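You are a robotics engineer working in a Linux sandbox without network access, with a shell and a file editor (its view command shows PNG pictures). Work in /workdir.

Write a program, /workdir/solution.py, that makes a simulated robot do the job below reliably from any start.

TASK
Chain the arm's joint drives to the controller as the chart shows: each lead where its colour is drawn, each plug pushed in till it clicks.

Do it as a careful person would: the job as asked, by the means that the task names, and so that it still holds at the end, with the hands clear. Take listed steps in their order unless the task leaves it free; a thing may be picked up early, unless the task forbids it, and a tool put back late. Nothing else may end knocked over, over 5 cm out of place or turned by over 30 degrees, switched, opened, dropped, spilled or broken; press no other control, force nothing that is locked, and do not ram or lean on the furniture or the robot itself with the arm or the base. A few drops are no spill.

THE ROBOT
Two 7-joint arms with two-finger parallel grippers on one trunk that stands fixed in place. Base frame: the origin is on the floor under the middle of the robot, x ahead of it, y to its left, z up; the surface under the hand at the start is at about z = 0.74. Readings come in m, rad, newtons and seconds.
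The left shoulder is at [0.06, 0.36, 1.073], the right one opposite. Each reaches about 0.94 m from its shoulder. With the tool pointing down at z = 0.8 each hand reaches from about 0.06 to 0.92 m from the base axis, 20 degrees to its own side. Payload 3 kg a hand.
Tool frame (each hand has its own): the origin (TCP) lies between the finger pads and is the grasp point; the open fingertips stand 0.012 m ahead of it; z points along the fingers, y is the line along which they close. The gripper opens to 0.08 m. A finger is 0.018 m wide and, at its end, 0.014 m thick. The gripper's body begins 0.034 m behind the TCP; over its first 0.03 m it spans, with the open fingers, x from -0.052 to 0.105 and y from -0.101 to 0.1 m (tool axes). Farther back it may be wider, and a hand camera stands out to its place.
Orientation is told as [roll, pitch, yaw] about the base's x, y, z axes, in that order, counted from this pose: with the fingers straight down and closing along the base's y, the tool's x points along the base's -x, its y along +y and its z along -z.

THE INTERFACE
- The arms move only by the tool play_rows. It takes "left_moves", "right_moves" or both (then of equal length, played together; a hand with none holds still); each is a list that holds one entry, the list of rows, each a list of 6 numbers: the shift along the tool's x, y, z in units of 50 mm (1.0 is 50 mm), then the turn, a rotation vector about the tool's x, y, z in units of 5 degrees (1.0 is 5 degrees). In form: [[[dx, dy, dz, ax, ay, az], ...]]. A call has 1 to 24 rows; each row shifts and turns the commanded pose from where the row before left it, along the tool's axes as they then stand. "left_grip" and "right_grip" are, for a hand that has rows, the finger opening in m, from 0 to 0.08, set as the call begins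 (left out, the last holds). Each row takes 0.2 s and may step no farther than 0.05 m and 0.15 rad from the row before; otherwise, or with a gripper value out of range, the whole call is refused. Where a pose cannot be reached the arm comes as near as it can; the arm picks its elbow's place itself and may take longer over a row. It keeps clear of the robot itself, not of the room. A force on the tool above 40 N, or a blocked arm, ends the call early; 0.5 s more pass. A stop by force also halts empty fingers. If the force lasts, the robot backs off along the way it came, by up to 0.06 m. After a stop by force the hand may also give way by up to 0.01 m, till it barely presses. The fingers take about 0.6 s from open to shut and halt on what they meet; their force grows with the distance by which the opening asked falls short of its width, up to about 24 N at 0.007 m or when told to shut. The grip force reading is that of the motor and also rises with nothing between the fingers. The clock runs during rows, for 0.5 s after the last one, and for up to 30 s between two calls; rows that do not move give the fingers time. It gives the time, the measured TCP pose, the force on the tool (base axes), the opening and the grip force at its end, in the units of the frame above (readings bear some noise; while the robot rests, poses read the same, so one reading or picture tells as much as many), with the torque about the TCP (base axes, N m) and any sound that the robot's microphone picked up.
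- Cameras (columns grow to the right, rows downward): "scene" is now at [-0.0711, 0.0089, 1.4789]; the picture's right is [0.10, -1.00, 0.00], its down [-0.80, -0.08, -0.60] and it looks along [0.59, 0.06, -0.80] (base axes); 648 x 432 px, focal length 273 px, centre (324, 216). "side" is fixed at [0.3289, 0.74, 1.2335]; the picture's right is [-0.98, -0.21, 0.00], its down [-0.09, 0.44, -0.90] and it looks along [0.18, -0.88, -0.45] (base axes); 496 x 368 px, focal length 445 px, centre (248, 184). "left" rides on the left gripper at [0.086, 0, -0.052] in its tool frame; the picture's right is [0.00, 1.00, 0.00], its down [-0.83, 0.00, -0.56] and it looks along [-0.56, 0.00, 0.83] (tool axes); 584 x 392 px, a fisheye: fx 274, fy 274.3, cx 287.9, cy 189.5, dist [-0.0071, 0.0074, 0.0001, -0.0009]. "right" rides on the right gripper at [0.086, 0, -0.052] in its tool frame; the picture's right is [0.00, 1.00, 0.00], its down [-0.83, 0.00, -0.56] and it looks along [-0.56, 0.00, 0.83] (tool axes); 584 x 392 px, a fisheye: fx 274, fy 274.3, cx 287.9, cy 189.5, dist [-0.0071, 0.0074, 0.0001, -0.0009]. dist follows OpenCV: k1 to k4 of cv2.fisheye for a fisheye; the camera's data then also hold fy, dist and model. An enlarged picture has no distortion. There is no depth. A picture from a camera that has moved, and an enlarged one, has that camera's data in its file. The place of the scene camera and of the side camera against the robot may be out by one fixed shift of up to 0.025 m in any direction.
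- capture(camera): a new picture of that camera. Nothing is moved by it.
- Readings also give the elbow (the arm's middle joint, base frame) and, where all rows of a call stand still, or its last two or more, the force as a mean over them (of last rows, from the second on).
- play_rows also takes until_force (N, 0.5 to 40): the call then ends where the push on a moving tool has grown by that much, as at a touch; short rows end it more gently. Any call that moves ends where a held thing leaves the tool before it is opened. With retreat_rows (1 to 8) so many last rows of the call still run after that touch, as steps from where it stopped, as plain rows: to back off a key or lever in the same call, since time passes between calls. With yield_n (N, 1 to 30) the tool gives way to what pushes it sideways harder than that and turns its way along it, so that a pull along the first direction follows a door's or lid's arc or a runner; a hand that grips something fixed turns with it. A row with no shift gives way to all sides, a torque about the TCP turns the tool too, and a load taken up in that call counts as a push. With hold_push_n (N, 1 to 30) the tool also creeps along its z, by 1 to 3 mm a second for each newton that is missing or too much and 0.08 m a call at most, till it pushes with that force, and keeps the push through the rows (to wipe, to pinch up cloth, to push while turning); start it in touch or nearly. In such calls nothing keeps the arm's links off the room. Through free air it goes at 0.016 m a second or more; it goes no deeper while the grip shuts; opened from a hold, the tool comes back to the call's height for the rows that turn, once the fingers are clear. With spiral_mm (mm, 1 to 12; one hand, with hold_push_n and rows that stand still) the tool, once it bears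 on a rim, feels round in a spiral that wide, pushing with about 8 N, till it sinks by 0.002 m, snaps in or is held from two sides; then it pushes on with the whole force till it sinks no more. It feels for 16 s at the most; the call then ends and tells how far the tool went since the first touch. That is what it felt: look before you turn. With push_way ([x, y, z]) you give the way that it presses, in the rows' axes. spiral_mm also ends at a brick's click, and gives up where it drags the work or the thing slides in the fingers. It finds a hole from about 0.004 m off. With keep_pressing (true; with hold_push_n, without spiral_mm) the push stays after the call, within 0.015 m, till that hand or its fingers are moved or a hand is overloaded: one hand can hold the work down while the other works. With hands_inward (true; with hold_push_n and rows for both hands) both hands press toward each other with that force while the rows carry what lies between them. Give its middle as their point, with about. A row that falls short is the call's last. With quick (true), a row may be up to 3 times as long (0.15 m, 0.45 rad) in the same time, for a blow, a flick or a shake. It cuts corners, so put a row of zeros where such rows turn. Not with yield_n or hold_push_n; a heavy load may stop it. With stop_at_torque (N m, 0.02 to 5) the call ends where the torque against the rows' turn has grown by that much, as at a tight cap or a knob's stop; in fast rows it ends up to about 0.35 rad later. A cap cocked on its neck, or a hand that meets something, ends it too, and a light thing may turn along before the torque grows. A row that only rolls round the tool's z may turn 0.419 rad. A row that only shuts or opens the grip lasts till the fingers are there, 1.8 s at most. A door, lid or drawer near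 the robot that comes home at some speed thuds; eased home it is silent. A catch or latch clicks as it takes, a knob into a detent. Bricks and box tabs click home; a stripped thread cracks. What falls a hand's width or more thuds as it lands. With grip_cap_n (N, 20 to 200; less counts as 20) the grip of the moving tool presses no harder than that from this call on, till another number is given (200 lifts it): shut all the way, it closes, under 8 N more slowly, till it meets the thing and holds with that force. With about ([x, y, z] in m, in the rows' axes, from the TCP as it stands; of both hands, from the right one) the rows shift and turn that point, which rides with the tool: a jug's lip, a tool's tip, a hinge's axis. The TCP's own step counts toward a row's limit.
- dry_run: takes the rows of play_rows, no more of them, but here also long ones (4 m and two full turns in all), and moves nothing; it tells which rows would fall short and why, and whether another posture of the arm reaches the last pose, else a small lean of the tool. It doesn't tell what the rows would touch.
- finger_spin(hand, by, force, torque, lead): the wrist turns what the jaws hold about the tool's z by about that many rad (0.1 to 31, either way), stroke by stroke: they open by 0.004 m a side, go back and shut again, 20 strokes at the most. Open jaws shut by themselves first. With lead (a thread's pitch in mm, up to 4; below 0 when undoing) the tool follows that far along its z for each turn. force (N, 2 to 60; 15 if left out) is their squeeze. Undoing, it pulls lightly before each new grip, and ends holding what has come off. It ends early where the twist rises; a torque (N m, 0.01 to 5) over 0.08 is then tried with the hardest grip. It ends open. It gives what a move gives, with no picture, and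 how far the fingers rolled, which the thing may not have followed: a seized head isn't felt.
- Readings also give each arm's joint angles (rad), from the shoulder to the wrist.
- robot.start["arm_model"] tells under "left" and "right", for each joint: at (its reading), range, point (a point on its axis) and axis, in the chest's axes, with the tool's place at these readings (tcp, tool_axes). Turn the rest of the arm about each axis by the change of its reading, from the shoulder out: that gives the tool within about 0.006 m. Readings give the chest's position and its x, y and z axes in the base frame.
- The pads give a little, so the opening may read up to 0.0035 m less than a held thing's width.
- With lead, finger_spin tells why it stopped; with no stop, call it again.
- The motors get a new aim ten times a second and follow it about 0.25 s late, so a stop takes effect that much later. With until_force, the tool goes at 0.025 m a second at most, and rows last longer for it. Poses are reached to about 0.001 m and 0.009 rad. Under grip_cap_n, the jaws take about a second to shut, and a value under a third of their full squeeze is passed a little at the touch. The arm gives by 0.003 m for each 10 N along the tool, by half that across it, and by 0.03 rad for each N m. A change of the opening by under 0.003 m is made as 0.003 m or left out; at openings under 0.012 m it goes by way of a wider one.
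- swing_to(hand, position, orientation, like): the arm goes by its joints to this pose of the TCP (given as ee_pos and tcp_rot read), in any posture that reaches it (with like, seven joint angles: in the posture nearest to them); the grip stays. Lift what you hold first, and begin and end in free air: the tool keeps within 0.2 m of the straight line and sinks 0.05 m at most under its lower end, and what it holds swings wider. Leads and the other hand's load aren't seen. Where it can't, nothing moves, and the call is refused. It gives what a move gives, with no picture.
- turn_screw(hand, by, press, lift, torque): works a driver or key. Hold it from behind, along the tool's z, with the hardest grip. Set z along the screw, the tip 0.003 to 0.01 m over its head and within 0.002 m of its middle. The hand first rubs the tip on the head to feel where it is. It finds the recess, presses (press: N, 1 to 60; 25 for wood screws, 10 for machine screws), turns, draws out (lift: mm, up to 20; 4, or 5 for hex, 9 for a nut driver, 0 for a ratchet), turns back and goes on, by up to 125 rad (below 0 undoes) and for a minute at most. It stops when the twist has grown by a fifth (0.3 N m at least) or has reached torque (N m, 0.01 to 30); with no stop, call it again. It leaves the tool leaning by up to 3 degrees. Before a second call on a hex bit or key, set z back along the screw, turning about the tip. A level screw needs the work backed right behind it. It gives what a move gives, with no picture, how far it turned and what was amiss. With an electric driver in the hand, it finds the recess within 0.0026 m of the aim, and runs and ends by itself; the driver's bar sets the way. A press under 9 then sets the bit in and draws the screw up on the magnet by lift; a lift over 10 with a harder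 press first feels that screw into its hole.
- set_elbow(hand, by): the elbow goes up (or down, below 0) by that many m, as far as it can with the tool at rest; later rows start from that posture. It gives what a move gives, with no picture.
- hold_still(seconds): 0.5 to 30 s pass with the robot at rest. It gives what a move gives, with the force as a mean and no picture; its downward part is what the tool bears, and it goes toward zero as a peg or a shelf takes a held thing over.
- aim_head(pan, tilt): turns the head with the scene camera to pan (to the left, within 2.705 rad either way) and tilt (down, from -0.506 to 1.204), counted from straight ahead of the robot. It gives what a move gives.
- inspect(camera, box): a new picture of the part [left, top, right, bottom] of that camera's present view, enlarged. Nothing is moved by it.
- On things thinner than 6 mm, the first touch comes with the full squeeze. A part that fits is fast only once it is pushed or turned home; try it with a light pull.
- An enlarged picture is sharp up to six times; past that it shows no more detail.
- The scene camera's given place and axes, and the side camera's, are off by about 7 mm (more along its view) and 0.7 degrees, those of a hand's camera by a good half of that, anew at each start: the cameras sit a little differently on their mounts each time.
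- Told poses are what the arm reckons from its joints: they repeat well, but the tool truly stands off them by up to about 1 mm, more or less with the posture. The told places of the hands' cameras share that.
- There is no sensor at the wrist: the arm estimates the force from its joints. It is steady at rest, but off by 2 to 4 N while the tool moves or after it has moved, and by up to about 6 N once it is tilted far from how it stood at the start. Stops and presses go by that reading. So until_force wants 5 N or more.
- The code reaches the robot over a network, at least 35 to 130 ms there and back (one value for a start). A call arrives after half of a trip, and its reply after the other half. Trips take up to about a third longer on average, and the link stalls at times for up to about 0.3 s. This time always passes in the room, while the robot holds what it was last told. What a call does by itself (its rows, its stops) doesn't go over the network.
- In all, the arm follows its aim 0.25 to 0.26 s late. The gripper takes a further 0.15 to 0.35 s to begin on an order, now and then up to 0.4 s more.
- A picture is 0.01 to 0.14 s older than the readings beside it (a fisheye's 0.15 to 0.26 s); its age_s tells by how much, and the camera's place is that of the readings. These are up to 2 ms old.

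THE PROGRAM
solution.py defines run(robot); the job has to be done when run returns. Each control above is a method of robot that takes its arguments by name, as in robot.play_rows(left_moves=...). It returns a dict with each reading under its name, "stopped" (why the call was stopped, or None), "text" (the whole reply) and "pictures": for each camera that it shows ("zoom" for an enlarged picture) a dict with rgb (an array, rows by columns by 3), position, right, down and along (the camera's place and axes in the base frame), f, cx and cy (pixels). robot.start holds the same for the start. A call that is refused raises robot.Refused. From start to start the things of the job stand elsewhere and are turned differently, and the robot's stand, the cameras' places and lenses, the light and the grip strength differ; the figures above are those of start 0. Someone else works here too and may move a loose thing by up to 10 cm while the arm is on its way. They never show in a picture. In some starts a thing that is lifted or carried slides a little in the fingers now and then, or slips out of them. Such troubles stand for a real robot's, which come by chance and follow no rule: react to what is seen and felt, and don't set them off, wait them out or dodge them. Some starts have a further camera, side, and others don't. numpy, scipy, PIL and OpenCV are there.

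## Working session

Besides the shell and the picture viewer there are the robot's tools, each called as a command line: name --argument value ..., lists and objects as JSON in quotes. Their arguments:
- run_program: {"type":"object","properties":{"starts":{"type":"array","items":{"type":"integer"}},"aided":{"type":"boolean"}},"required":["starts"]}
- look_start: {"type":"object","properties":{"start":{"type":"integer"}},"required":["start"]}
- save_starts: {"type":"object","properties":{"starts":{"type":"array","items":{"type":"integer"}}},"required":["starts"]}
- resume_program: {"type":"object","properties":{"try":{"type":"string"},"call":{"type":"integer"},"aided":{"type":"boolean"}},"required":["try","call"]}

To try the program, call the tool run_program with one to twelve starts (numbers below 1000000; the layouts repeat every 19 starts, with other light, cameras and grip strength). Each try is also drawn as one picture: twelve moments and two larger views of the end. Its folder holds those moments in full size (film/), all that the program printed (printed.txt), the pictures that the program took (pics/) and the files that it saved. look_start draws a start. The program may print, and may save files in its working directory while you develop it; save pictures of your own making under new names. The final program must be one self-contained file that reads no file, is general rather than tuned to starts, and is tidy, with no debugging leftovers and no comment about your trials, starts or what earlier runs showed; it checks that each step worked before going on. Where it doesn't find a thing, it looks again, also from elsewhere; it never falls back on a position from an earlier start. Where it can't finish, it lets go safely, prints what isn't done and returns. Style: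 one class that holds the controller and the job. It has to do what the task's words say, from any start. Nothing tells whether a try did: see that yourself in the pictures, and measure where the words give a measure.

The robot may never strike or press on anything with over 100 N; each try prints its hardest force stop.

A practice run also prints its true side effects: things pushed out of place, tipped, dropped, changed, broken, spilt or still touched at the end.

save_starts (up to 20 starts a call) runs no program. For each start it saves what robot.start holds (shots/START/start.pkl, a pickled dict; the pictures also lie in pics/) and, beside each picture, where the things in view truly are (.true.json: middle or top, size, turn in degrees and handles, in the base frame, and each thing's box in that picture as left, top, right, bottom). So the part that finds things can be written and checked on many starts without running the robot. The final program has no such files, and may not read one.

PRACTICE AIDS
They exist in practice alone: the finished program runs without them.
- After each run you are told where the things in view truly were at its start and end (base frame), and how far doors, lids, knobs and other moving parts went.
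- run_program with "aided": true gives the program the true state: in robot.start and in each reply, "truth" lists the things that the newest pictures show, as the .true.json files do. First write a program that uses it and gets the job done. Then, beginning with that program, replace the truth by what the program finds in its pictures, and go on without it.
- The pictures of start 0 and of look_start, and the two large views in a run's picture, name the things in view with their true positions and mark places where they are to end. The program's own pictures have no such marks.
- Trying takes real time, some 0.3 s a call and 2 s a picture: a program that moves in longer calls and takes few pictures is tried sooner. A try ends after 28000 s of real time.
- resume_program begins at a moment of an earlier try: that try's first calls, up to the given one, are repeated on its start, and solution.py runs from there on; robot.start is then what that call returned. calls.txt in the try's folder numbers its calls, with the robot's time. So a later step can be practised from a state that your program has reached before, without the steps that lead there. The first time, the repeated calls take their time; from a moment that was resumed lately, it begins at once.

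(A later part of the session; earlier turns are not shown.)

run_program --starts '[41005,8563,85014,22,41,60]' --aided true

```text
start 41005: the program ran to its end; ended at 642 s after 388 calls; force stops 0; side effects: none; picture: runs/032_start41005/film.png
truly, at the start (base frame, m): network lead middle [0.287, 0.016, 0.743]; network plug middle [0.387, 0.05, 0.747], turned -95.0 degrees; network plug middle [0.379, -0.034, 0.747], turned -95.0 degrees; network lead middle [0.367, 0.325, 0.743]; network plug middle [0.467, 0.358, 0.747], turned -95.0 degrees; network plug middle [0.46, 0.275, 0.747], turned -95.0 degrees; network lead middle [0.328, -0.162, 0.743]; network plug middle [0.419, -0.109, 0.747], turned -83.0 degrees; network plug middle [0.429, -0.192, 0.747], turned -83.0 degrees; network lead middle [0.367, 0.137, 0.743]; network plug middle [0.462, 0.182, 0.747], turned -88.0 degrees; network plug middle [0.465, 0.098, 0.747], turned -88.0 degrees; wiring chart middle [0.725, 0.089, 0.873], turned -93.0 degrees
truly, at the end (base frame, m): network lead middle [0.401, 0.338, 0.762]; network plug middle [0.496, 0.388, 0.774], turned -90.0 degrees; network plug middle [0.496, 0.287, 0.774], turned -90.0 degrees; network lead middle [0.402, 0.193, 0.759]; network plug middle [0.496, 0.243, 0.774], turned -90.0 degrees; network plug middle [0.496, 0.142, 0.774], turned -91.0 degrees; network lead middle [0.401, 0.048, 0.762]; network plug middle [0.496, 0.098, 0.774], turned -90.0 degrees; network plug middle [0.495, -0.003, 0.775], turned -90.0 degrees; network lead middle [0.401, -0.098, 0.761]; network plug middle [0.496, -0.047, 0.774], turned -89.0 degrees; network plug middle [0.496, -0.148, 0.774], turned -90.0 degrees
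All leads are plugged in.

start 8563: the program ran to its end; ended at 636 s after 381 calls; force stops 0; side effects: none; picture: runs/032_start8563/film.png
truly, at the start (base frame, m): network lead middle [0.455, 0.057, 0.745]; network plug middle [0.553, 0.094, 0.747], turned -93.0 degrees; network plug middle [0.549, 0.01, 0.747], turned -93.0 degrees; network lead middle [0.466, 0.267, 0.743]; network plug middle [0.551, 0.33, 0.747], turned -77.0 degrees; network plug middle [0.57, 0.248, 0.747], turned -77.0 degrees; network lead middle [0.423, -0.215, 0.743]; network plug middle [0.522, -0.18, 0.747], turned -94.0 degrees; network plug middle [0.516, -0.264, 0.747], turned -94.0 degrees; network lead middle [0.477, 0.082, 0.743]; network plug middle [0.562, 0.138, 0.747], turned -84.0 degrees; network plug middle [0.583, 0.054, 0.747], turned -82.0 degrees; wiring chart middle [0.864, 0.07, 0.873], turned -94.0 degrees
truly, at the end (base frame, m): network lead middle [0.552, 0.238, 0.759]; network plug middle [0.646, 0.288, 0.774], turned -90.0 degrees; network plug middle [0.646, 0.187, 0.774], turned -90.0 degrees; network lead middle [0.552, 0.093, 0.759]; network plug middle [0.646, 0.143, 0.774], turned -90.0 degrees; network plug middle [0.646, 0.042, 0.774], turned -90.0 degrees; network lead middle [0.551, -0.052, 0.761]; network plug middle [0.646, -0.002, 0.774], turned -90.0 degrees; network plug middle [0.646, -0.103, 0.775], turned -90.0 degrees; network lead middle [0.552, -0.197, 0.76]; network plug middle [0.646, -0.147, 0.774], turned -90.0 degrees; network plug middle [0.646, -0.248, 0.774], turned -90.0 degrees
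All leads are plugged in.

start 85014: the program ran to its end; ended at 710 s after 416 calls; force stops 0; side effects: none; picture: runs/032_start85014/film.png
truly, at the start (base frame, m): network lead middle [0.4, -0.153, 0.744]; network plug middle [0.507, -0.114, 0.747], turned -105.0 degrees; network plug middle [0.484, -0.195, 0.747], turned -106.0 degrees; network lead middle [0.306, 0.141, 0.744]; network plug middle [0.407, 0.171, 0.747], turned -97.0 degrees; network plug middle [0.397, 0.088, 0.748], turned -96.0 degrees; network lead middle [0.265, -0.206, 0.743]; network plug middle [0.36, -0.16, 0.748], turned -88.0 degrees; network plug middle [0.363, -0.243, 0.747], turned -87.0 degrees; network lead middle [0.385, 0.06, 0.743]; network plug middle [0.488, 0.08, 0.747], turned -102.0 degrees; network plug middle [0.47, -0.002, 0.747], turned -102.0 degrees; wiring chart middle [0.756, -0.102, 0.873], turned -93.0 degrees
truly, at the end (base frame, m): network lead middle [0.455, 0.117, 0.761]; network plug middle [0.546, 0.188, 0.774], turned -90.0 degrees; network plug middle [0.546, 0.087, 0.774], turned -90.0 degrees; network lead middle [0.452, -0.007, 0.759]; network plug middle [0.546, 0.043, 0.774], turned -90.0 degrees; network plug middle [0.546, -0.058, 0.774], turned -90.0 degrees; network lead middle [0.452, -0.154, 0.76]; network plug middle [0.546, -0.102, 0.774], turned -90.0 degrees; network plug middle [0.546, -0.203, 0.774], turned -90.0 degrees; network lead middle [0.452, -0.297, 0.761]; network plug middle [0.546, -0.247, 0.774], turned -90.0 degrees; network plug middle [0.546, -0.348, 0.774], turned -90.0 degrees
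All leads are plugged in.

start 22: the program ran to its end; ended at 770 s after 441 calls; force stops 0; side effects: none; picture: runs/032_start22/film.png
truly, at the start (base frame, m): network lead middle [0.287, 0.016, 0.743]; network plug middle [0.387, 0.05, 0.747], turned -95.0 degrees; network plug middle [0.379, -0.034, 0.747], turned -95.0 degrees; network lead middle [0.367, 0.325, 0.743]; network plug middle [0.467, 0.359, 0.747], turned -95.0 degrees; network plug middle [0.46, 0.275, 0.747], turned -95.0 degrees; network lead middle [0.328, -0.162, 0.743]; network plug middle [0.419, -0.108, 0.747], turned -83.0 degrees; network plug middle [0.429, -0.192, 0.747], turned -83.0 degrees; network lead middle [0.367, 0.137, 0.743]; network plug middle [0.462, 0.182, 0.747], turned -88.0 degrees; network plug middle [0.465, 0.098, 0.747], turned -88.0 degrees; wiring chart middle [0.725, 0.089, 0.873], turned -92.0 degrees
truly, at the end (base frame, m): network lead middle [0.401, 0.338, 0.761]; network plug middle [0.496, 0.388, 0.774], turned -90.0 degrees; network plug middle [0.496, 0.287, 0.775], turned -90.0 degrees; network lead middle [0.401, 0.193, 0.759]; network plug middle [0.496, 0.243, 0.774], turned -90.0 degrees; network plug middle [0.496, 0.142, 0.774], turned -90.0 degrees; network lead middle [0.401, 0.048, 0.76]; network plug middle [0.496, 0.098, 0.774], turned -90.0 degrees; network plug middle [0.496, -0.003, 0.774], turned -90.0 degrees; network lead middle [0.402, -0.097, 0.761]; network plug middle [0.496, -0.047, 0.774], turned -90.0 degrees; network plug middle [0.496, -0.148, 0.774], turned -90.0 degrees
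All leads are plugged in.

start 41: the program ran to its end; ended at 741 s after 440 calls; force stops 0; side effects: none; picture: runs/032_start41/film.png
truly, at the start (base frame, m): network lead middle [0.287, 0.016, 0.743]; network plug middle [0.387, 0.05, 0.747], turned -95.0 degrees; network plug middle [0.379, -0.034, 0.747], turned -95.0 degrees; network lead middle [0.367, 0.325, 0.743]; network plug middle [0.467, 0.358, 0.747], turned -95.0 degrees; network plug middle [0.46, 0.275, 0.747], turned -95.0 degrees; network lead middle [0.328, -0.162, 0.743]; network plug middle [0.419, -0.109, 0.747], turned -83.0 degrees; network plug middle [0.429, -0.192, 0.747], turned -83.0 degrees; network lead middle [0.367, 0.137, 0.743]; network plug middle [0.462, 0.182, 0.747], turned -88.0 degrees; network plug middle [0.465, 0.098, 0.747], turned -88.0 degrees; wiring chart middle [0.725, 0.089, 0.873], turned -93.0 degrees
truly, at the end (base frame, m): network lead middle [0.401, 0.338, 0.761]; network plug middle [0.496, 0.388, 0.774], turned -90.0 degrees; network plug middle [0.496, 0.287, 0.774], turned -90.0 degrees; network lead middle [0.401, 0.193, 0.761]; network plug middle [0.496, 0.243, 0.775], turned -90.0 degrees; network plug middle [0.496, 0.142, 0.774], turned -90.0 degrees; network lead middle [0.401, 0.047, 0.76]; network plug middle [0.496, 0.098, 0.774], turned -90.0 degrees; network plug middle [0.496, -0.003, 0.774], turned -90.0 degrees; network lead middle [0.402, -0.097, 0.76]; network plug middle [0.496, -0.047, 0.774], turned -90.0 degrees; network plug middle [0.496, -0.148, 0.774], turned -90.0 degrees
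All leads are plugged in.

start 60: the program ran to its end; ended at 700 s after 417 calls; force stops 0; side effects: none; picture: runs/032_start60/film.png
truly, at the start (base frame, m): network lead middle [0.287, 0.016, 0.743]; network plug middle [0.387, 0.05, 0.747], turned -95.0 degrees; network plug middle [0.379, -0.034, 0.747], turned -95.0 degrees; network lead middle [0.367, 0.325, 0.743]; network plug middle [0.467, 0.359, 0.747], turned -95.0 degrees; network plug middle [0.46, 0.275, 0.747], turned -95.0 degrees; network lead middle [0.328, -0.162, 0.743]; network plug middle [0.419, -0.108, 0.747], turned -83.0 degrees; network plug middle [0.429, -0.192, 0.747], turned -83.0 degrees; network lead middle [0.367, 0.137, 0.743]; network plug middle [0.462, 0.182, 0.747], turned -88.0 degrees; network plug middle [0.465, 0.098, 0.747], turned -88.0 degrees; wiring chart middle [0.725, 0.089, 0.873], turned -92.0 degrees
truly, at the end (base frame, m): network lead middle [0.401, 0.339, 0.761]; network plug middle [0.496, 0.388, 0.774], turned -90.0 degrees; network plug middle [0.496, 0.288, 0.774], turned -91.0 degrees; network lead middle [0.401, 0.193, 0.761]; network plug middle [0.496, 0.243, 0.775], turned -90.0 degrees; network plug middle [0.496, 0.142, 0.774], turned -90.0 degrees; network lead middle [0.401, 0.048, 0.76]; network plug middle [0.496, 0.098, 0.774], turned -90.0 degrees; network plug middle [0.496, -0.003, 0.774], turned -90.0 degrees; network lead middle [0.402, -0.097, 0.761]; network plug middle [0.496, -0.047, 0.774], turned -90.0 degrees; network plug middle [0.496, -0.148, 0.774], turned -90.0 degrees
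All leads are plugged in.
```

```bash
cd /workdir && cp core.py solution.py; for d in runs/032_*; do echo "== $d"; grep -E "PRE|POST|PRINT.*lead:|push False|miss" $d/notes.txt | cut -c1-150; done
```

```text
== runs/032_start22
   PRE n107 behind 14.5 side 0.3 above 9.4 tilt 90 h15 dyaw -0 w 0.0162
   PRE n131 behind 14.1 side -0.2 above 9.5 tilt 90 h16 dyaw 0 w 0.0162
   PRE n187 behind 15.6 side -0.3 above 9.9 tilt 90 h16 dyaw 1 w 0.0162
   PRE n240 behind 13.4 side 0.5 above 10.1 tilt 90 h15 dyaw -0 w 0.0162
   PRE n264 behind 15.0 side 0.4 above 9.2 tilt 90 h15 dyaw -0 w 0.0162
   PRE n346 behind 15.6 side -0.3 above 10.0 tilt 90 h16 dyaw 1 w 0.0162
   PRE n370 behind 16.9 side 0.3 above 9.8 tilt 90 h16 dyaw -0 w 0.0162
   PRE n416 behind 14.3 side -0.2 above 9.4 tilt 89 h16 dyaw -0 w 0.0162
== runs/032_start41
   PRE n107 behind 11.4 side -0.0 above 8.8 tilt 90 h16 dyaw -0 w 0.0162
   PRE n131 behind 13.5 side -0.0 above 8.8 tilt 89 h16 dyaw -0 w 0.0162
   PRE n185 behind 14.7 side 0.5 above 10.3 tilt 90 h15 dyaw 1 w 0.0160
   PRE n238 behind 12.3 side -0.0 above 9.0 tilt 90 h15 dyaw 1 w 0.0160
   PRE n262 behind 11.8 side -0.6 above 9.6 tilt 90 h15 dyaw 0 w 0.0162
   PRE n344 behind 13.3 side 0.3 above 9.2 tilt 90 h15 dyaw -0 w 0.0160
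   PRE n368 behind 13.8 side 1.0 above 8.9 tilt 89 h15 dyaw -0 w 0.0160
   PRE n415 behind 12.0 side -0.1 above 9.5 tilt 90 h15 dyaw 0 w 0.0162
== runs/032_start41005
   PRE n107 behind 12.7 side -0.1 above 8.5 tilt 90 h15 dyaw -0 w 0.0163
   PRE n132 behind 13.3 side -0.2 above 9.0 tilt 93 h18 dyaw -0 w 0.0161
   PRE n186 behind 14.7 side 1.7 above 8.7 tilt 90 h15 dyaw 0 w 0.0162
   PRE n211 behind 12.2 side 0.2 above 9.1 tilt 90 h15 dyaw -0 w 0.0164
   PRE n265 behind 12.9 side -0.4 above 8.9 tilt 90 h16 dyaw 1 w 0.0163
   PRE n289 behind 11.6 side -0.4 above 8.9 tilt 90 h15 dyaw 0 w 0.0164
   PRE n342 behind 15.6 side -0.4 above 9.3 tilt 90 h15 dyaw 1 w 0.0162
   PRE n366 behind 14.6 side 0.5 above 9.4 tilt 90 h16 dyaw -0 w 0.0162
== runs/032_start60
   PRE n107 behind 14.6 side 1.2 above 9.2 tilt 90 h15 dyaw -1 w 0.0162
   PRE n132 behind 14.6 side 0.4 above 8.3 tilt 90 h15 dyaw 0 w 0.0162
   PRE n186 behind 12.8 side -0.4 above 10.4 tilt 90 h15 dyaw 0 w 0.0162
   PRE n211 behind 14.3 side 0.5 above 9.3 tilt 90 h16 dyaw -1 w 0.0162
   PRE n265 behind 13.9 side 1.0 above 9.3 tilt 90 h15 dyaw 0 w 0.0162
   PRE n289 behind 14.7 side 0.7 above 9.0 tilt 90 h15 dyaw 0 w 0.0162
   PRE n371 behind 11.9 side 0.5 above 9.4 tilt 90 h15 dyaw 0 w 0.0162
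   PRE n395 behind 11.7 side 0.0 above 9.9 tilt 90 h15 dyaw 0 w 0.0162
== runs/032_start85014
   PRE n139 behind 13.7 side -0.5 above 8.8 tilt 90 h15 dyaw 0 w 0.0161
   PRE n163 behind 14.8 side -0.1 above 9.8 tilt 90 h16 dyaw 1 w 0.0161
   PRE n217 behind 14.4 side 1.1 above 8.2 tilt 92 h17 dyaw -1 w 0.0161
   PRE n240 behind 13.9 side 1.1 above 9.0 tilt 90 h16 dyaw 0 w 0.0161
   PRE n322 behind 14.2 side -0.2 above 9.9 tilt 90 h15 dyaw 0 w 0.0161
   PRE n346 behind 13.0 side 0.6 above 9.5 tilt 90 h15 dyaw -1 w 0.0161
   PRE n370 behind 13.0 side 0.7 above 9.6 tilt 90 h16 dyaw 0 w 0.0161
   PRE n393 behind 13.1 side -0.6 above 9.3 tilt 90 h15 dyaw 0 w 0.0161
== runs/032_start8563
   PRE n105 behind 16.3 side 0.6 above 9.1 tilt 90 h15 dyaw -1 w 0.0163
   PRE n128 behind 15.6 side 0.8 above 9.1 tilt 90 h15 dyaw 0 w 0.0163
   PRE n181 behind 15.8 side 0.3 above 9.5 tilt 90 h15 dyaw -1 w 0.0163
   PRE n204 behind 14.7 side 0.5 above 9.9 tilt 90 h15 dyaw -0 w 0.0163
   PRE n258 behind 14.4 side 0.0 above 9.9 tilt 90 h16 dyaw -0 w 0.0163
   PRE n282 behind 14.2 side 0.3 above 9.8 tilt 90 h15 dyaw 1 w 0.0163
   PRE n335 behind 15.9 side 0.0 above 9.0 tilt 91 h17 dyaw -0 w 0.0163
   PRE n359 behind 16.2 side 0.4 above 8.7 tilt 90 h15 dyaw -1 w 0.0163
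```

```bash
cd /workdir && ls -la && cmp core.py solution.py && echo same && wc -l solution.py && ls runs | tail -30
```

```text
total 764
drwxr-xr-x   7 agent agent  4096 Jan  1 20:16 .
drwxr-xr-x  22 root  root   4096 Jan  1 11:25 ..
-rw-r--r--   1 agent agent  4032 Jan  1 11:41 ba0.py
-rw-r--r--   1 agent agent  2105 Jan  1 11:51 ba1.pkl
-rw-r--r--   1 agent agent  2121 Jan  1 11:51 ba1.py
-rw-r--r--   1 agent agent   850 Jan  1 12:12 col0.py
-rw-r--r--   1 agent agent 65168 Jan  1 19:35 core.py
-rw-r--r--   1 agent agent 43611 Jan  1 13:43 core_v1.py
-rw-r--r--   1 agent agent 53244 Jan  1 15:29 core_v2.py
-rw-r--r--   1 agent agent 56739 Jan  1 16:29 core_v3.py
-rw-r--r--   1 agent agent 61174 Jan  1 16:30 core_v4.py
-rw-r--r--   1 agent agent 62819 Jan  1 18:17 core_v5.py
-rw-r--r--   1 agent agent 64506 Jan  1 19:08 core_v6.py
-rw-r--r--   1 agent agent 65168 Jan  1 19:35 core_v7.py
-rw-r--r--   1 agent agent  5850 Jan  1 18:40 dbg.py
-rw-r--r--   1 agent agent  2388 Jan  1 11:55 exp1.py
-rw-r--r--   1 agent agent  2818 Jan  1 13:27 exp2.py
-rw-r--r--   1 agent agent  2302 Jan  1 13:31 exp3.py
-rw-r--r--   1 agent agent  1271 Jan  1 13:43 exp4.py
-rw-r--r--   1 agent agent  1343 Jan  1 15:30 exp_reach.py
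-rw-r--r--   1 agent agent  3078 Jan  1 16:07 exp_rock.py
-rw-r--r--   1 agent agent  1667 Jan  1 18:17 inject.py
-rw-r--r--   1 agent agent  1846 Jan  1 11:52 kin.py
-rw-r--r--   1 agent agent  2676 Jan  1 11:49 lib0.py
-rw-r--r--   1 agent agent   541 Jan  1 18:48 mkres.py
-rw-r--r--   1 agent agent   364 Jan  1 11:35 mont.py
-rwxr-xr-x   1 agent agent   653 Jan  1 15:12 nv.sh
-rwxr-xr-x   1 agent agent   425 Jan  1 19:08 nv2.sh
-rw-r--r--   1 agent agent  1164 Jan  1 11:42 ov.py
-rw-r--r--   1 agent agent  1319 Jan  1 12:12 pad0.py
-rw-r--r--   1 agent agent 23059 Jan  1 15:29 patch1.py
-rw-r--r--   1 agent agent 23970 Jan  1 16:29 patch2.py
-rw-r--r--   1 agent agent  5414 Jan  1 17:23 patch3.py
-rw-r--r--   1 agent agent  1444 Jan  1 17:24 patch4.py
-rw-r--r--   1 agent agent  1655 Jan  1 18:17 patch5.py
-rw-r--r--   1 agent agent  3852 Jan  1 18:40 patch6.py
-rw-r--r--   1 agent agent  2580 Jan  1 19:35 patch7.py
drwxr-xr-x   2 agent agent  4096 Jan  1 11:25 pics
-rw-r--r--   1 agent agent   572 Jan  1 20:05 probe.py
-rw-r--r--   1 agent agent  1241 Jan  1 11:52 rail0.py
drwxr-xr-x 114 agent agent  4096 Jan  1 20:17 runs
drwxr-xr-x  21 agent agent  4096 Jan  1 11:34 shots
-rw-r--r--   1 agent agent   410 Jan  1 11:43 show.py
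-rw-r--r--   1 agent agent 65168 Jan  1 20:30 solution.py
drwxr-xr-x   3 agent agent  4096 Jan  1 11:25 start0
-rw-r--r--   1 agent agent  1961 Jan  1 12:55 top.py
drwxr-xr-x   2 agent agent  4096 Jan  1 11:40 view
-rw-r--r--   1 agent agent  1768 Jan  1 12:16 vt0.py
-rw-r--r--   1 agent agent  1029 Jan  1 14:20 vt1.py
-rw-r--r--   1 agent agent   975 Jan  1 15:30 vt2.py
-rw-r--r--   1 agent agent   383 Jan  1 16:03 vt3.py
-rw-r--r--   1 agent agent   461 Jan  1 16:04 vt4.py
-rw-r--r--   1 agent agent  1631 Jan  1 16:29 vt5.py
-rw-r--r--   1 agent agent  1166 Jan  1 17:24 vt6.py
-rw-r--r--   1 agent agent  1025 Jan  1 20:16 watch.py
same
1229 solution.py
027_start1902
027_start2857
027_start3808
027_start4759
027_start5710
027_start6661
027_start7612
027_start8563
027_start9514
028_start107041
028_start19000
028_start218032
028_start21887
028_start30002
028_start329060
028_start41005
028_start52007
028_start63009
028_start74011
028_start85014
028_start96020
029_start41005
030_start41005
031_start41005
032_start22
032_start41
032_start41005
032_start60
032_start85014
032_start8563
```

```bash
cd /workdir && sed -n 1,420p core.py
```

```text
"""Chain the joint drives to their controller with the leads that the chart shows.

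The head camera surveys the bench, a hand camera measures each plug just before it is taken,
and every plug is pushed into its socket till it is heard to click. Lengths are in metres.
A place on the bench is often given against the row of sockets: `back` is the distance in
front of their faces, `along` the distance from the leftmost socket to the right.
"""
from collections import Counter
from functools import lru_cache, partial
from itertools import combinations, islice, permutations, product

import cv2
import numpy as np
from scipy.optimize import least_squares, minimize
from scipy.sparse.csgraph import dijkstra, minimum_spanning_tree
from scipy.spatial.distance import cdist
from scipy.spatial.transform import Rotation

# The robot.
SIDES = {"left": 1, "right": -1}
CAMERA_PLACE = np.array([0.086, 0.0, -0.052])
CAMERA_AXES = np.array([[0, 1, 0], [-0.8272, 0, -0.562], [-0.562, 0, 0.8272]]).T
PARK_PLACE = np.array([0.33, 0.58, 1.08])
PARK_JOINTS = np.array([-0.14, -0.73, -0.49, 2.64, -0.34, 1.19, -0.39])
HAND_CORNERS = np.array([(x, side * y, z) for side in (1, -1) for x, y, z in (
    (-0.053, 0.015, -0.05), (-0.02, 0.1, -0.037), (0.02, 0.1, -0.037), (-0.03, 0.1, -0.1),
    (0.03, 0.1, -0.1), (0.105, 0.02, -0.046), (-0.009, 0.027, 0.012), (0.009, 0.027, 0.012))])
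SHOULDERS = {"left": np.array([0.06, 0.36]), "right": np.array([0.06, -0.36])}
NEAREST, FARTHEST = 0.26, 0.775
WRIST_MIDDLE = -np.pi / 4
OPENING = 0.025
CORD_OPENING = 0.018

# The bench, the drives and the plugs. A plug's own x points from its body to its tip.
TABLE = 0.74
FREE_HEIGHT = TABLE + 0.24
SOCKETS = np.array([0.0, 0.101, 0.145, 0.246, 0.290, 0.391, 0.435, 0.536])
SOCKET_HEIGHT = 0.034
LYING = TABLE + 0.0075
BODY = np.array(list(product((-0.014, 0.014), (-0.0083, 0.0083), (-0.007, 0.007))))
NECK = np.array([(x, y * radius, z * radius) for y, z in product((-1, 1), (-1, 1))
                 for x, radius in ((-0.014, 0.0038), (-0.03, 0.002))])
TIP = np.array(list(product((0.014, 0.027), (-0.006, 0.006), (-0.004, 0.004))))
FOOTPRINT = np.array([*product(np.arange(-0.014, 0.028, 0.004), (-0.008, 0, 0.008), (0,)),
                      (-0.019, 0, 0), (-0.024, 0, 0)])
SEATED_BACK = 0.015
CORD_LENGTH = 0.29
CORD_HEIGHT = TABLE + 0.0023
PINCH_HEIGHT = TABLE + 0.0133
DRIVES_TOP = TABLE + 0.18
HUES = {"red": (-20, 11), "yellow": (38, 85), "green": (105, 172), "blue": (195, 245)}
ORANGE = (15, 33)

# Where a lead can lie: in the bay before each pair of sockets, or beyond either end of the row.
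SLOTS = np.r_[SOCKETS.reshape(4, 2).mean(1), -0.115, SOCKETS[-1] + 0.115]

# The hold for plugging in: far back on the plug and leaning, to keep the hand off the drives.
LEANING = {"behind": 0.013, "above": 0.0092, "tilt": np.radians(26), "flip": 0.0}
# The holds for moving a plug over the table; the fingertips stay above any cord that lies there.
SHIFTING = [{"behind": 0.02 * np.sin(tilt) * np.cos(flip), "tilt": tilt, "flip": flip,
             "above": 0.012 * np.cos(tilt) + 0.009 * np.sin(tilt) - 0.002}
            for flip, tilt in product((0.0, np.pi), np.radians([0, 14, 28]))]
# Rows that pitch a plug up and down while it is pushed.
ROCKING = [[0, 0, 0, 0, way, 0] for way in [0] * 5 + [0.3] * 3 + [-0.3] * 6 + [0.3] * 3 + [0] * 2]
MOST_STEPS = 15     # for one lead, while no further plug goes in


class Setback(Exception):
    """A step did not work out; the bench has to be looked at again."""


class Wiring:
    """Moves the arms, reads the cameras and does the wiring job."""

    def __init__(self, robot):
        self.robot = robot
        self.state = robot.start
        self.lens = dict(robot.start["pictures"])
        self.mount = {camera: np.zeros(6) for camera in ("scene", *SIDES)}
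        self.white = {camera: np.full(3, 170.0) for camera in self.mount}
        self.shut = {hand: False for hand in SIDES}
        self.rail = None        # x, y, z of the leftmost socket and the yaw into it
        self.order = []         # the chart's colour for each pair of sockets
        self.clicked = set()    # sockets that hold a plug which was heard to click
        self.filled = set()     # sockets in which a plug was last seen
        self.loose = []         # plugs that were last seen and have not clicked
        self.cords = {}         # colour -> table points covered by that lead's cord
        self.spread = {}        # colour -> table points covered by that lead, plugs included
        self.stacked = {}       # (upper, lower) -> the shortest part of one lead lying on another
        self.steps = Counter()  # kind of step, mostly with a colour -> how often it was taken
        self.fails = Counter()  # colour -> how many steps in a row went wrong
        self.spurned = {}       # colour -> the hand that last failed at that lead
        self.elusive = None     # the plug that a hand's camera last failed to find in its place

    # ------------------------------------------------------------------ geometry

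    @staticmethod
    def spin(yaw):
        c, s = np.cos(yaw), np.sin(yaw)
        return np.array([[c, -s, 0], [s, c, 0], [0, 0, 1]])

    @staticmethod
    def wrap(angle):
        return (angle + np.pi) % (2 * np.pi) - np.pi

    def attitude(self, yaw, tilt):
        """Tool axes for fingers that point down and lean forward by `tilt`."""
        lean = Rotation.from_euler("y", -tilt).as_matrix()
        return self.spin(yaw) @ lean @ np.diag([-1.0, 1.0, -1.0])

    def place(self, back, along, height, rail=None):
        """The base-frame point of a place given against the sockets."""
        x, y, _, yaw = self.rail if rail is None else rail
        return np.array([x, y, height]) - self.spin(yaw) @ [back, along, 0]

    def against_rail(self, points):
        """`back` and `along` of base-frame points."""
        local = (self.rail[:3] - points) @ self.spin(self.rail[3])
        return local[..., 0], local[..., 1]

    def region(self, backs, alongs, heights):
        """The corners of a box given against the sockets."""
        return np.array([self.place(*corner) for corner in product(backs, alongs, heights)])

    def holding(self, centre, yaw, hold):
        """The tool's pose when it holds a plug that has this centre and yaw."""
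        offset = self.spin(yaw) @ [-hold["behind"], 0, hold["above"]]
        return centre + offset, self.attitude(yaw + hold["flip"], hold["tilt"])

    # ---------------------------------------------------------------- controller

    def call(self, control, **arguments):
        """Use a control of the robot and keep the newest value of every reading."""
        try:
            reply = getattr(self.robot, control)(**arguments)
        except self.robot.Refused as refusal:
            raise Setback(f"{control} was refused") from refusal
        self.state = {**self.state, "heard": None, **reply}
        return reply

    def pose(self, hand):
        turn = Rotation.from_euler("xyz", self.state[hand + "_tcp_rot"]).as_matrix()
        return np.array(self.state[hand + "_ee_pos"]), turn @ np.diag([-1.0, 1.0, -1.0])

    @staticmethod
    def rows(start, goal, step, sweep):
        """Equal rows of at most `step` m and `sweep` rad along the line between two poses."""
        shift = goal[0] - start[0]
        turn = Rotation.from_matrix(start[1].T @ goal[1]).as_rotvec()
        count = int(max(np.linalg.norm(shift) / step, np.linalg.norm(turn) / sweep)) + 1
        axes = [start[1] @ Rotation.from_rotvec(turn * row / count).as_matrix()
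                for row in range(count)]
        return [(np.r_[shift @ now / 0.05, np.degrees(turn) / 5] / count).tolist() for now in axes]

    def move(self, hand, goal, guard=None, grip=None, step=None):
        """Go straight to a pose and tell whether the tool arrived.

        With `guard` the move is slow and ends where it meets that force.
        """
        options = {} if grip is None else {hand + "_grip": grip}
        if guard:
            options["until_force"] = guard
        pace = (step or 0.01, 0.08) if guard else (0.035, 0.12)
        shortfalls = 0
        while shortfalls < 2:
            rows = self.rows(self.pose(hand), goal, *pace)
            self.call("play_rows", **{hand + "_moves": [rows[:24]]}, **options)
            short = "out of reach" in self.state["text"]
            shortfalls += short
            if self.state["stopped"] or (len(rows) <= 24 and not short):
                break
        place, axes = self.pose(hand)
        askew = Rotation.from_matrix(axes.T @ goal[1]).magnitude()
        return np.linalg.norm(place - goal[0]) < (0.004 if guard else 0.008) and askew < 0.06

    def go(self, hand, path, **options):
        """Follow a path; it is a setback to stop short of it or to lose what the hand holds."""
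        loaded = self.holds(hand)
        for goal in path:
            arrived = self.move(hand, goal, **options)
            if loaded and not self.holds(hand):
                raise Setback("it slipped from the fingers")
            if not arrived:
                raise Setback(self.state["stopped"] or "the arm fell short")

    def reaches(self, hand, path):
        """Whether the arm could follow a path from where it stands."""
        poses = [self.pose(hand), *path]
        rows = [row for leg in zip(poses, poses[1:]) for row in self.rows(*leg, 1.0, 1.0)]
        try:
            reply = self.robot.dry_run(**{hand + "_moves": [rows]})
        except self.robot.Refused:
            return False
        return "every row is in reach" in reply["text"]

    def set_grip(self, hand, opening):
        self.call("play_rows", **{hand + "_moves": [[[0.0] * 6]], hand + "_grip": opening})
        self.shut[hand] = opening == 0
        return self.state[hand + "_grip_width"]

    def holds(self, hand):
        """Whether the fingers are shut on something."""
        return self.shut[hand] and self.state[hand + "_grip_width"] > 0.001

    def park(self, hand):
        """Rise clear of the bench and go where the head camera sees past the arm."""
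        side = SIDES[hand]
        place, axes = self.pose(hand)
        if self.rail is not None and place[2] < FREE_HEIGHT - 0.02:
            away = max(0.0, 0.12 - self.against_rail(place)[0])
            yaw = np.arctan2(-axes[0, 1], axes[1, 1])
            for share in (0.2, 1.0):
                spot = place + share * np.array([-away, 0, FREE_HEIGHT - place[2]])
                self.move(hand, (spot, axes) if away else self.eased(hand, spot, yaw))
        rest = (PARK_PLACE * [1, side, 1], self.attitude(0, 0))
        joints = PARK_JOINTS * [side, 1, side, 1, side, 1, side]
        arrived = self.move(hand, rest)
        if not arrived or np.abs(self.state[hand + "_joint angles"] - joints).max() > 0.5:
            try:
                self.call("swing_to", hand=hand, position=rest[0].tolist(),
                          orientation=[0.0, 0.0, 0.0], like=joints.tolist())
            except Setback:
                self.move(hand, rest)

    # ------------------------------------------------------------------- cameras

    def view_of(self, camera, picture):
        """A pinhole picture with its told pose, which `corrected` improves."""
        return {"camera": camera, "f": picture["f"], "place": np.array(picture["position"]),
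                "axes": np.array([picture["right"], picture["down"], picture["along"]]).T,
                "middle": np.array([picture["cx"], picture["cy"]]) - 0.5,
                "image": cv2.GaussianBlur(picture["rgb"].astype(np.float32), (0, 0), 0.7)}

    @staticmethod
    def corrected(view, mount):
        """The view with its camera shifted and turned on its mount."""
        return dict(view, place=view["place"] + view["axes"] @ mount[:3],
                    axes=view["axes"] @ Rotation.from_rotvec(mount[3:]).as_matrix())

    def look(self, camera, points):
        """An enlarged view that takes in these points."""
        lens = self.lens[camera]
        if camera in SIDES:
            self.call("hold_still", seconds=0.6)
            place, axes = self.pose(camera)
            local = ((points - place) @ axes - CAMERA_PLACE) @ CAMERA_AXES
            radius = np.hypot(local[:, :1], local[:, 1:2]) + 1e-9
            pixels = local[:, :2] / radius * np.arctan2(radius, local[:, 2:]) * lens["f"]
            pixels += [lens["cx"], lens["cy"]]
        else:
            pixels = self.project(
                self.corrected(self.view_of(camera, lens), self.mount[camera]), points)
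        size = np.array(lens["rgb"].shape[1::-1])
        low = np.clip(pixels.min(0), 0, size - 40)
        high = np.clip(pixels.max(0), low + 40, size)
        reply = self.call("inspect", camera=camera, box=[int(edge) for edge in (*low, *high)])
        return self.corrected(self.view_of(camera, reply["pictures"]["zoom"]), self.mount[camera])

    @staticmethod
    def project(view, points):
        local = (points - view["place"]) @ view["axes"]
        return local[..., :2] / local[..., 2:] * view["f"] + view["middle"]

    @staticmethod
    def ground(view, pixels, height):
        """Where the rays through these pixels meet a level plane."""
        slopes = (np.asarray(pixels, float) - view["middle"]) / view["f"]
        rays = slopes @ view["axes"].T[:2] + view["axes"][:, 2]
        return view["place"] + rays * (height - view["place"][2]) / np.minimum(rays[..., 2:], -1e-6)

    def ground_map(self, view, height):
        rows, columns = np.indices(view["image"].shape[:2])
        return self.ground(view, np.dstack([columns, rows]), height)

    def masks(self, view):
        """The pixels of each colour, judged against the colour of the table."""
        image = (view["image"] / self.white[view["camera"]]).astype(np.float32)
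        hue, saturation, value = cv2.split(cv2.cvtColor(image, cv2.COLOR_RGB2HSV))
        hue = (hue + 60) % 360 - 60
        vivid = (saturation > 0.28) & (saturation * value > 0.1)
        masks = {name: vivid & (hue > low) & (hue < high)
                 for name, (low, high) in dict(HUES, orange=ORANGE).items()}
        masks["white"] = ~vivid & (value > 0.7) & (image[..., 2] > 1.06 * image[..., 0])
        masks["dark"] = ~vivid & (value < 0.6)
        return masks

    @staticmethod
    def blobs(mask, least):
        """Outlines of the patches of a mask that cover at least so many pixels."""
        outlines, _ = cv2.findContours(np.uint8(mask), cv2.RETR_EXTERNAL, cv2.CHAIN_APPROX_NONE)
        return [outline for outline in outlines if cv2.contourArea(outline) >= least]

    @staticmethod
    def centroid(outline):
        moments = cv2.moments(outline)
        return np.array([moments["m10"], moments["m01"]]) / moments["m00"]

    def mount_from_pads(self, hand, view):
        """The offset of a hand's camera that makes two dark patches the finger pads, or None."""
        image = view["image"] / self.white[hand]
        dark = np.uint8((image.max(2) < 0.52) & (np.ptp(image, axis=2) < 0.12))
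        dark = cv2.morphologyEx(dark, cv2.MORPH_OPEN, np.ones((5, 5), np.uint8))
        hulls = [cv2.convexHull(blob) for blob in self.blobs(dark, 0.015 * view["f"] ** 2)]
        reach = self.state[hand + "_grip_width"] / 2 + 0.0048
        pads = np.array([[-0.0002, -reach, 0.002], [-0.0002, reach, 0.002]])
        pads = view["place"] + (pads - CAMERA_PLACE) @ CAMERA_AXES @ view["axes"].T

        def mount(free):
            return np.r_[free[:3], 0, 0, free[3]]

        def misfit(free, seen):
            return (self.project(self.corrected(view, mount(free)), pads) - seen).ravel()

        best = (1.0, None)
        for pair in combinations(hulls, 2):
            seen = np.array(sorted(map(tuple, map(self.centroid, pair))))
            free = least_squares(misfit, np.zeros(4), x_scale=0.001, args=(seen,)).x
            sizes = np.array([cv2.contourArea(hull) for hull in pair]) / view["f"] ** 2
            sizes *= ((pads[0] - view["place"]) @ view["axes"][:, 2] - free[2]) ** 2
            oddness = np.max(np.abs(free) / [0.012, 0.012, 0.02, 0.025])
            if oddness < best[0] and 0.00022 < sizes.min() and sizes.max() < 0.00034:
                best = (oddness, mount(free))
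        return best[1]

    def calibrate(self, hand, along):
        """Find where a hand's camera truly sits from how it sees its own two finger pads."""
        self.mount[hand] = np.zeros(6)
        frame = np.array(list(product((-0.03, 0.03), (-0.05, 0.05), (0.002,))))
        for back, aside in product((0.16, 0.19, 0.13), (0.0, 0.04, -0.04)):
            over = self.place(back, along + aside, TABLE + 0.19)
            if self.move(hand, (over, self.attitude(self.rail[3], -0.7)), grip=0.05):
                place, axes = self.pose(hand)
                view = self.look(hand, place + frame @ axes.T)
                self.white[hand] = np.median(view["image"][:250].reshape(-1, 3), axis=0)
                mount = self.mount_from_pads(hand, view)
                if mount is not None:
                    self.mount[hand] = mount
                    return
        raise Setback(f"the {hand} camera does not see the finger pads")

    # ------------------------------------------------------- sockets and the chart

    def rings(self, view):
        """Pixel centres of light four-cornered frames round a dark hole."""
        grey = view["image"].mean(2) / self.white[view["camera"]].mean()
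        centres = []
        for level in 0.3 * 1.13 ** np.arange(11):
            outlines, tree = cv2.findContours(np.uint8(grey > level), cv2.RETR_CCOMP,
                                              cv2.CHAIN_APPROX_NONE)
            for outline, (_, _, child, parent) in zip(outlines, [] if tree is None else tree[0]):
                area = cv2.contourArea(outline)
                if parent >= 0 or child < 0 or area < 150:
                    continue
                quad = cv2.approxPolyDP(outline, 0.04 * cv2.arcLength(outline, True), True)
                if len(quad) == 4 and cv2.contourArea(quad) > 0.85 * area \
                        and 0.12 < cv2.contourArea(outlines[child]) / area < 0.45:
                    centre = self.centroid(outline)
                    if all(np.linalg.norm(centre - other) > 4 for other in centres):
                        centres.append(centre)
        return centres

    def sockets_in(self, view):
        """(view, socket, pixel) for the rings that match the row of sockets, slightly shifted."""
        pixels = np.reshape(self.rings(view), (-1, 2))
        back, along = self.against_rail(self.ground(view, pixels, self.rail[2]))
        offsets = back[:, None] + 1j * (along[:, None] - SOCKETS)
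        slips = sorted(offsets[np.abs(offsets) < 0.07], key=abs)
        matches = (np.argwhere(np.abs(offsets - slip) < 0.008) for slip in slips)
        return [(view, socket, pixels[ring]) for ring, socket in max(matches, key=len, default=[])]

    def find_rail(self):
        """Find the row of sockets below the orange arm; returns the sightings of them."""
        height = TABLE + SOCKET_HEIGHT
        for pan, tilt in ((0.0, 0.88), (0.0, 0.75), (0.25, 0.88), (-0.25, 0.88)):
            self.call("aim_head", pan=pan, tilt=tilt)
            self.call("hold_still", seconds=0.5)
            self.lens["scene"] = self.call("capture", camera="scene")["pictures"]["scene"]
            view = self.view_of("scene", self.lens["scene"])
            x, y, _ = np.moveaxis(self.ground_map(view, TABLE), 2, 0)
            near = (abs(x - 0.52) < 0.1) & (abs(y) < 0.3)
            self.white["scene"] = np.median(view["image"][near], axis=0)
            orange = self.masks(view)["orange"] & (abs(x - 0.75) < 0.4) & (abs(y) < 0.7)
            if orange.sum() < 50:
                continue
            middle = self.ground(view, np.median(np.argwhere(orange), axis=0)[::-1], TABLE + 0.1)
            frame = np.array(list(product((-0.1, 0.06), (-0.16, 0.16), (-0.066,))))
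            views = [self.look("scene", middle + frame + [0, y, 0]) for y in (0.27, 0, -0.27)]
            seen = [self.ground(view, pixel, height)
                    for view in views for pixel in self.rings(view)]
            seen = np.array([complex(x, y) for x, y, _ in seen])
            best = (0, None)
            for left, right in product(seen, seen):
                for first, second in combinations(SOCKETS, 2):
                    way = (right - left) / (second - first)
                    if abs(abs(way) - 1) < 0.06 and way.imag < -0.7:
                        row = left + (SOCKETS - first) * way
                        gaps = np.abs(row[:, None] - seen).min(1)
                        best = max(best, (np.sum(np.maximum(0, 1 - gaps / 0.012)), row),
                                   key=lambda entry: entry[0])
            if best[0] > 5.8:
                row = best[1]
                way = (row[-1] - row[0]) / abs(row[-1] - row[0])
                first = row.mean() - SOCKETS.mean() * way
                self.rail = np.array([first.real, first.imag, height, np.angle(way * 1j)])
                return [found for view in views for found in self.sockets_in(view)]
        raise Setback("the sockets were not found")

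    def sight_sockets(self, hand, along):
        """Sightings of the sockets round a place, from close by."""
        found = []
        for back, rise in ((0.10, 0.13), (0.13, 0.16), (0.10, 0.17)):
            stand = self.place(back, along, TABLE + rise), self.attitude(self.rail[3], 0.15)
            if self.move(hand, stand, grip=0.08):
                frame = self.region((-0.02, 0.02), (along - 0.11, along + 0.11), (self.rail[2],))
                found = max(found, self.sockets_in(self.look(hand, frame)), key=len)
                if len(found) >= 3:
                    break
                if len(found) == 2:
                    self.fit_rail(found, doubt=np.array([0.05, 0.05, 0.001, 0.001]))
        return found if len(found) >= 2 else []
```

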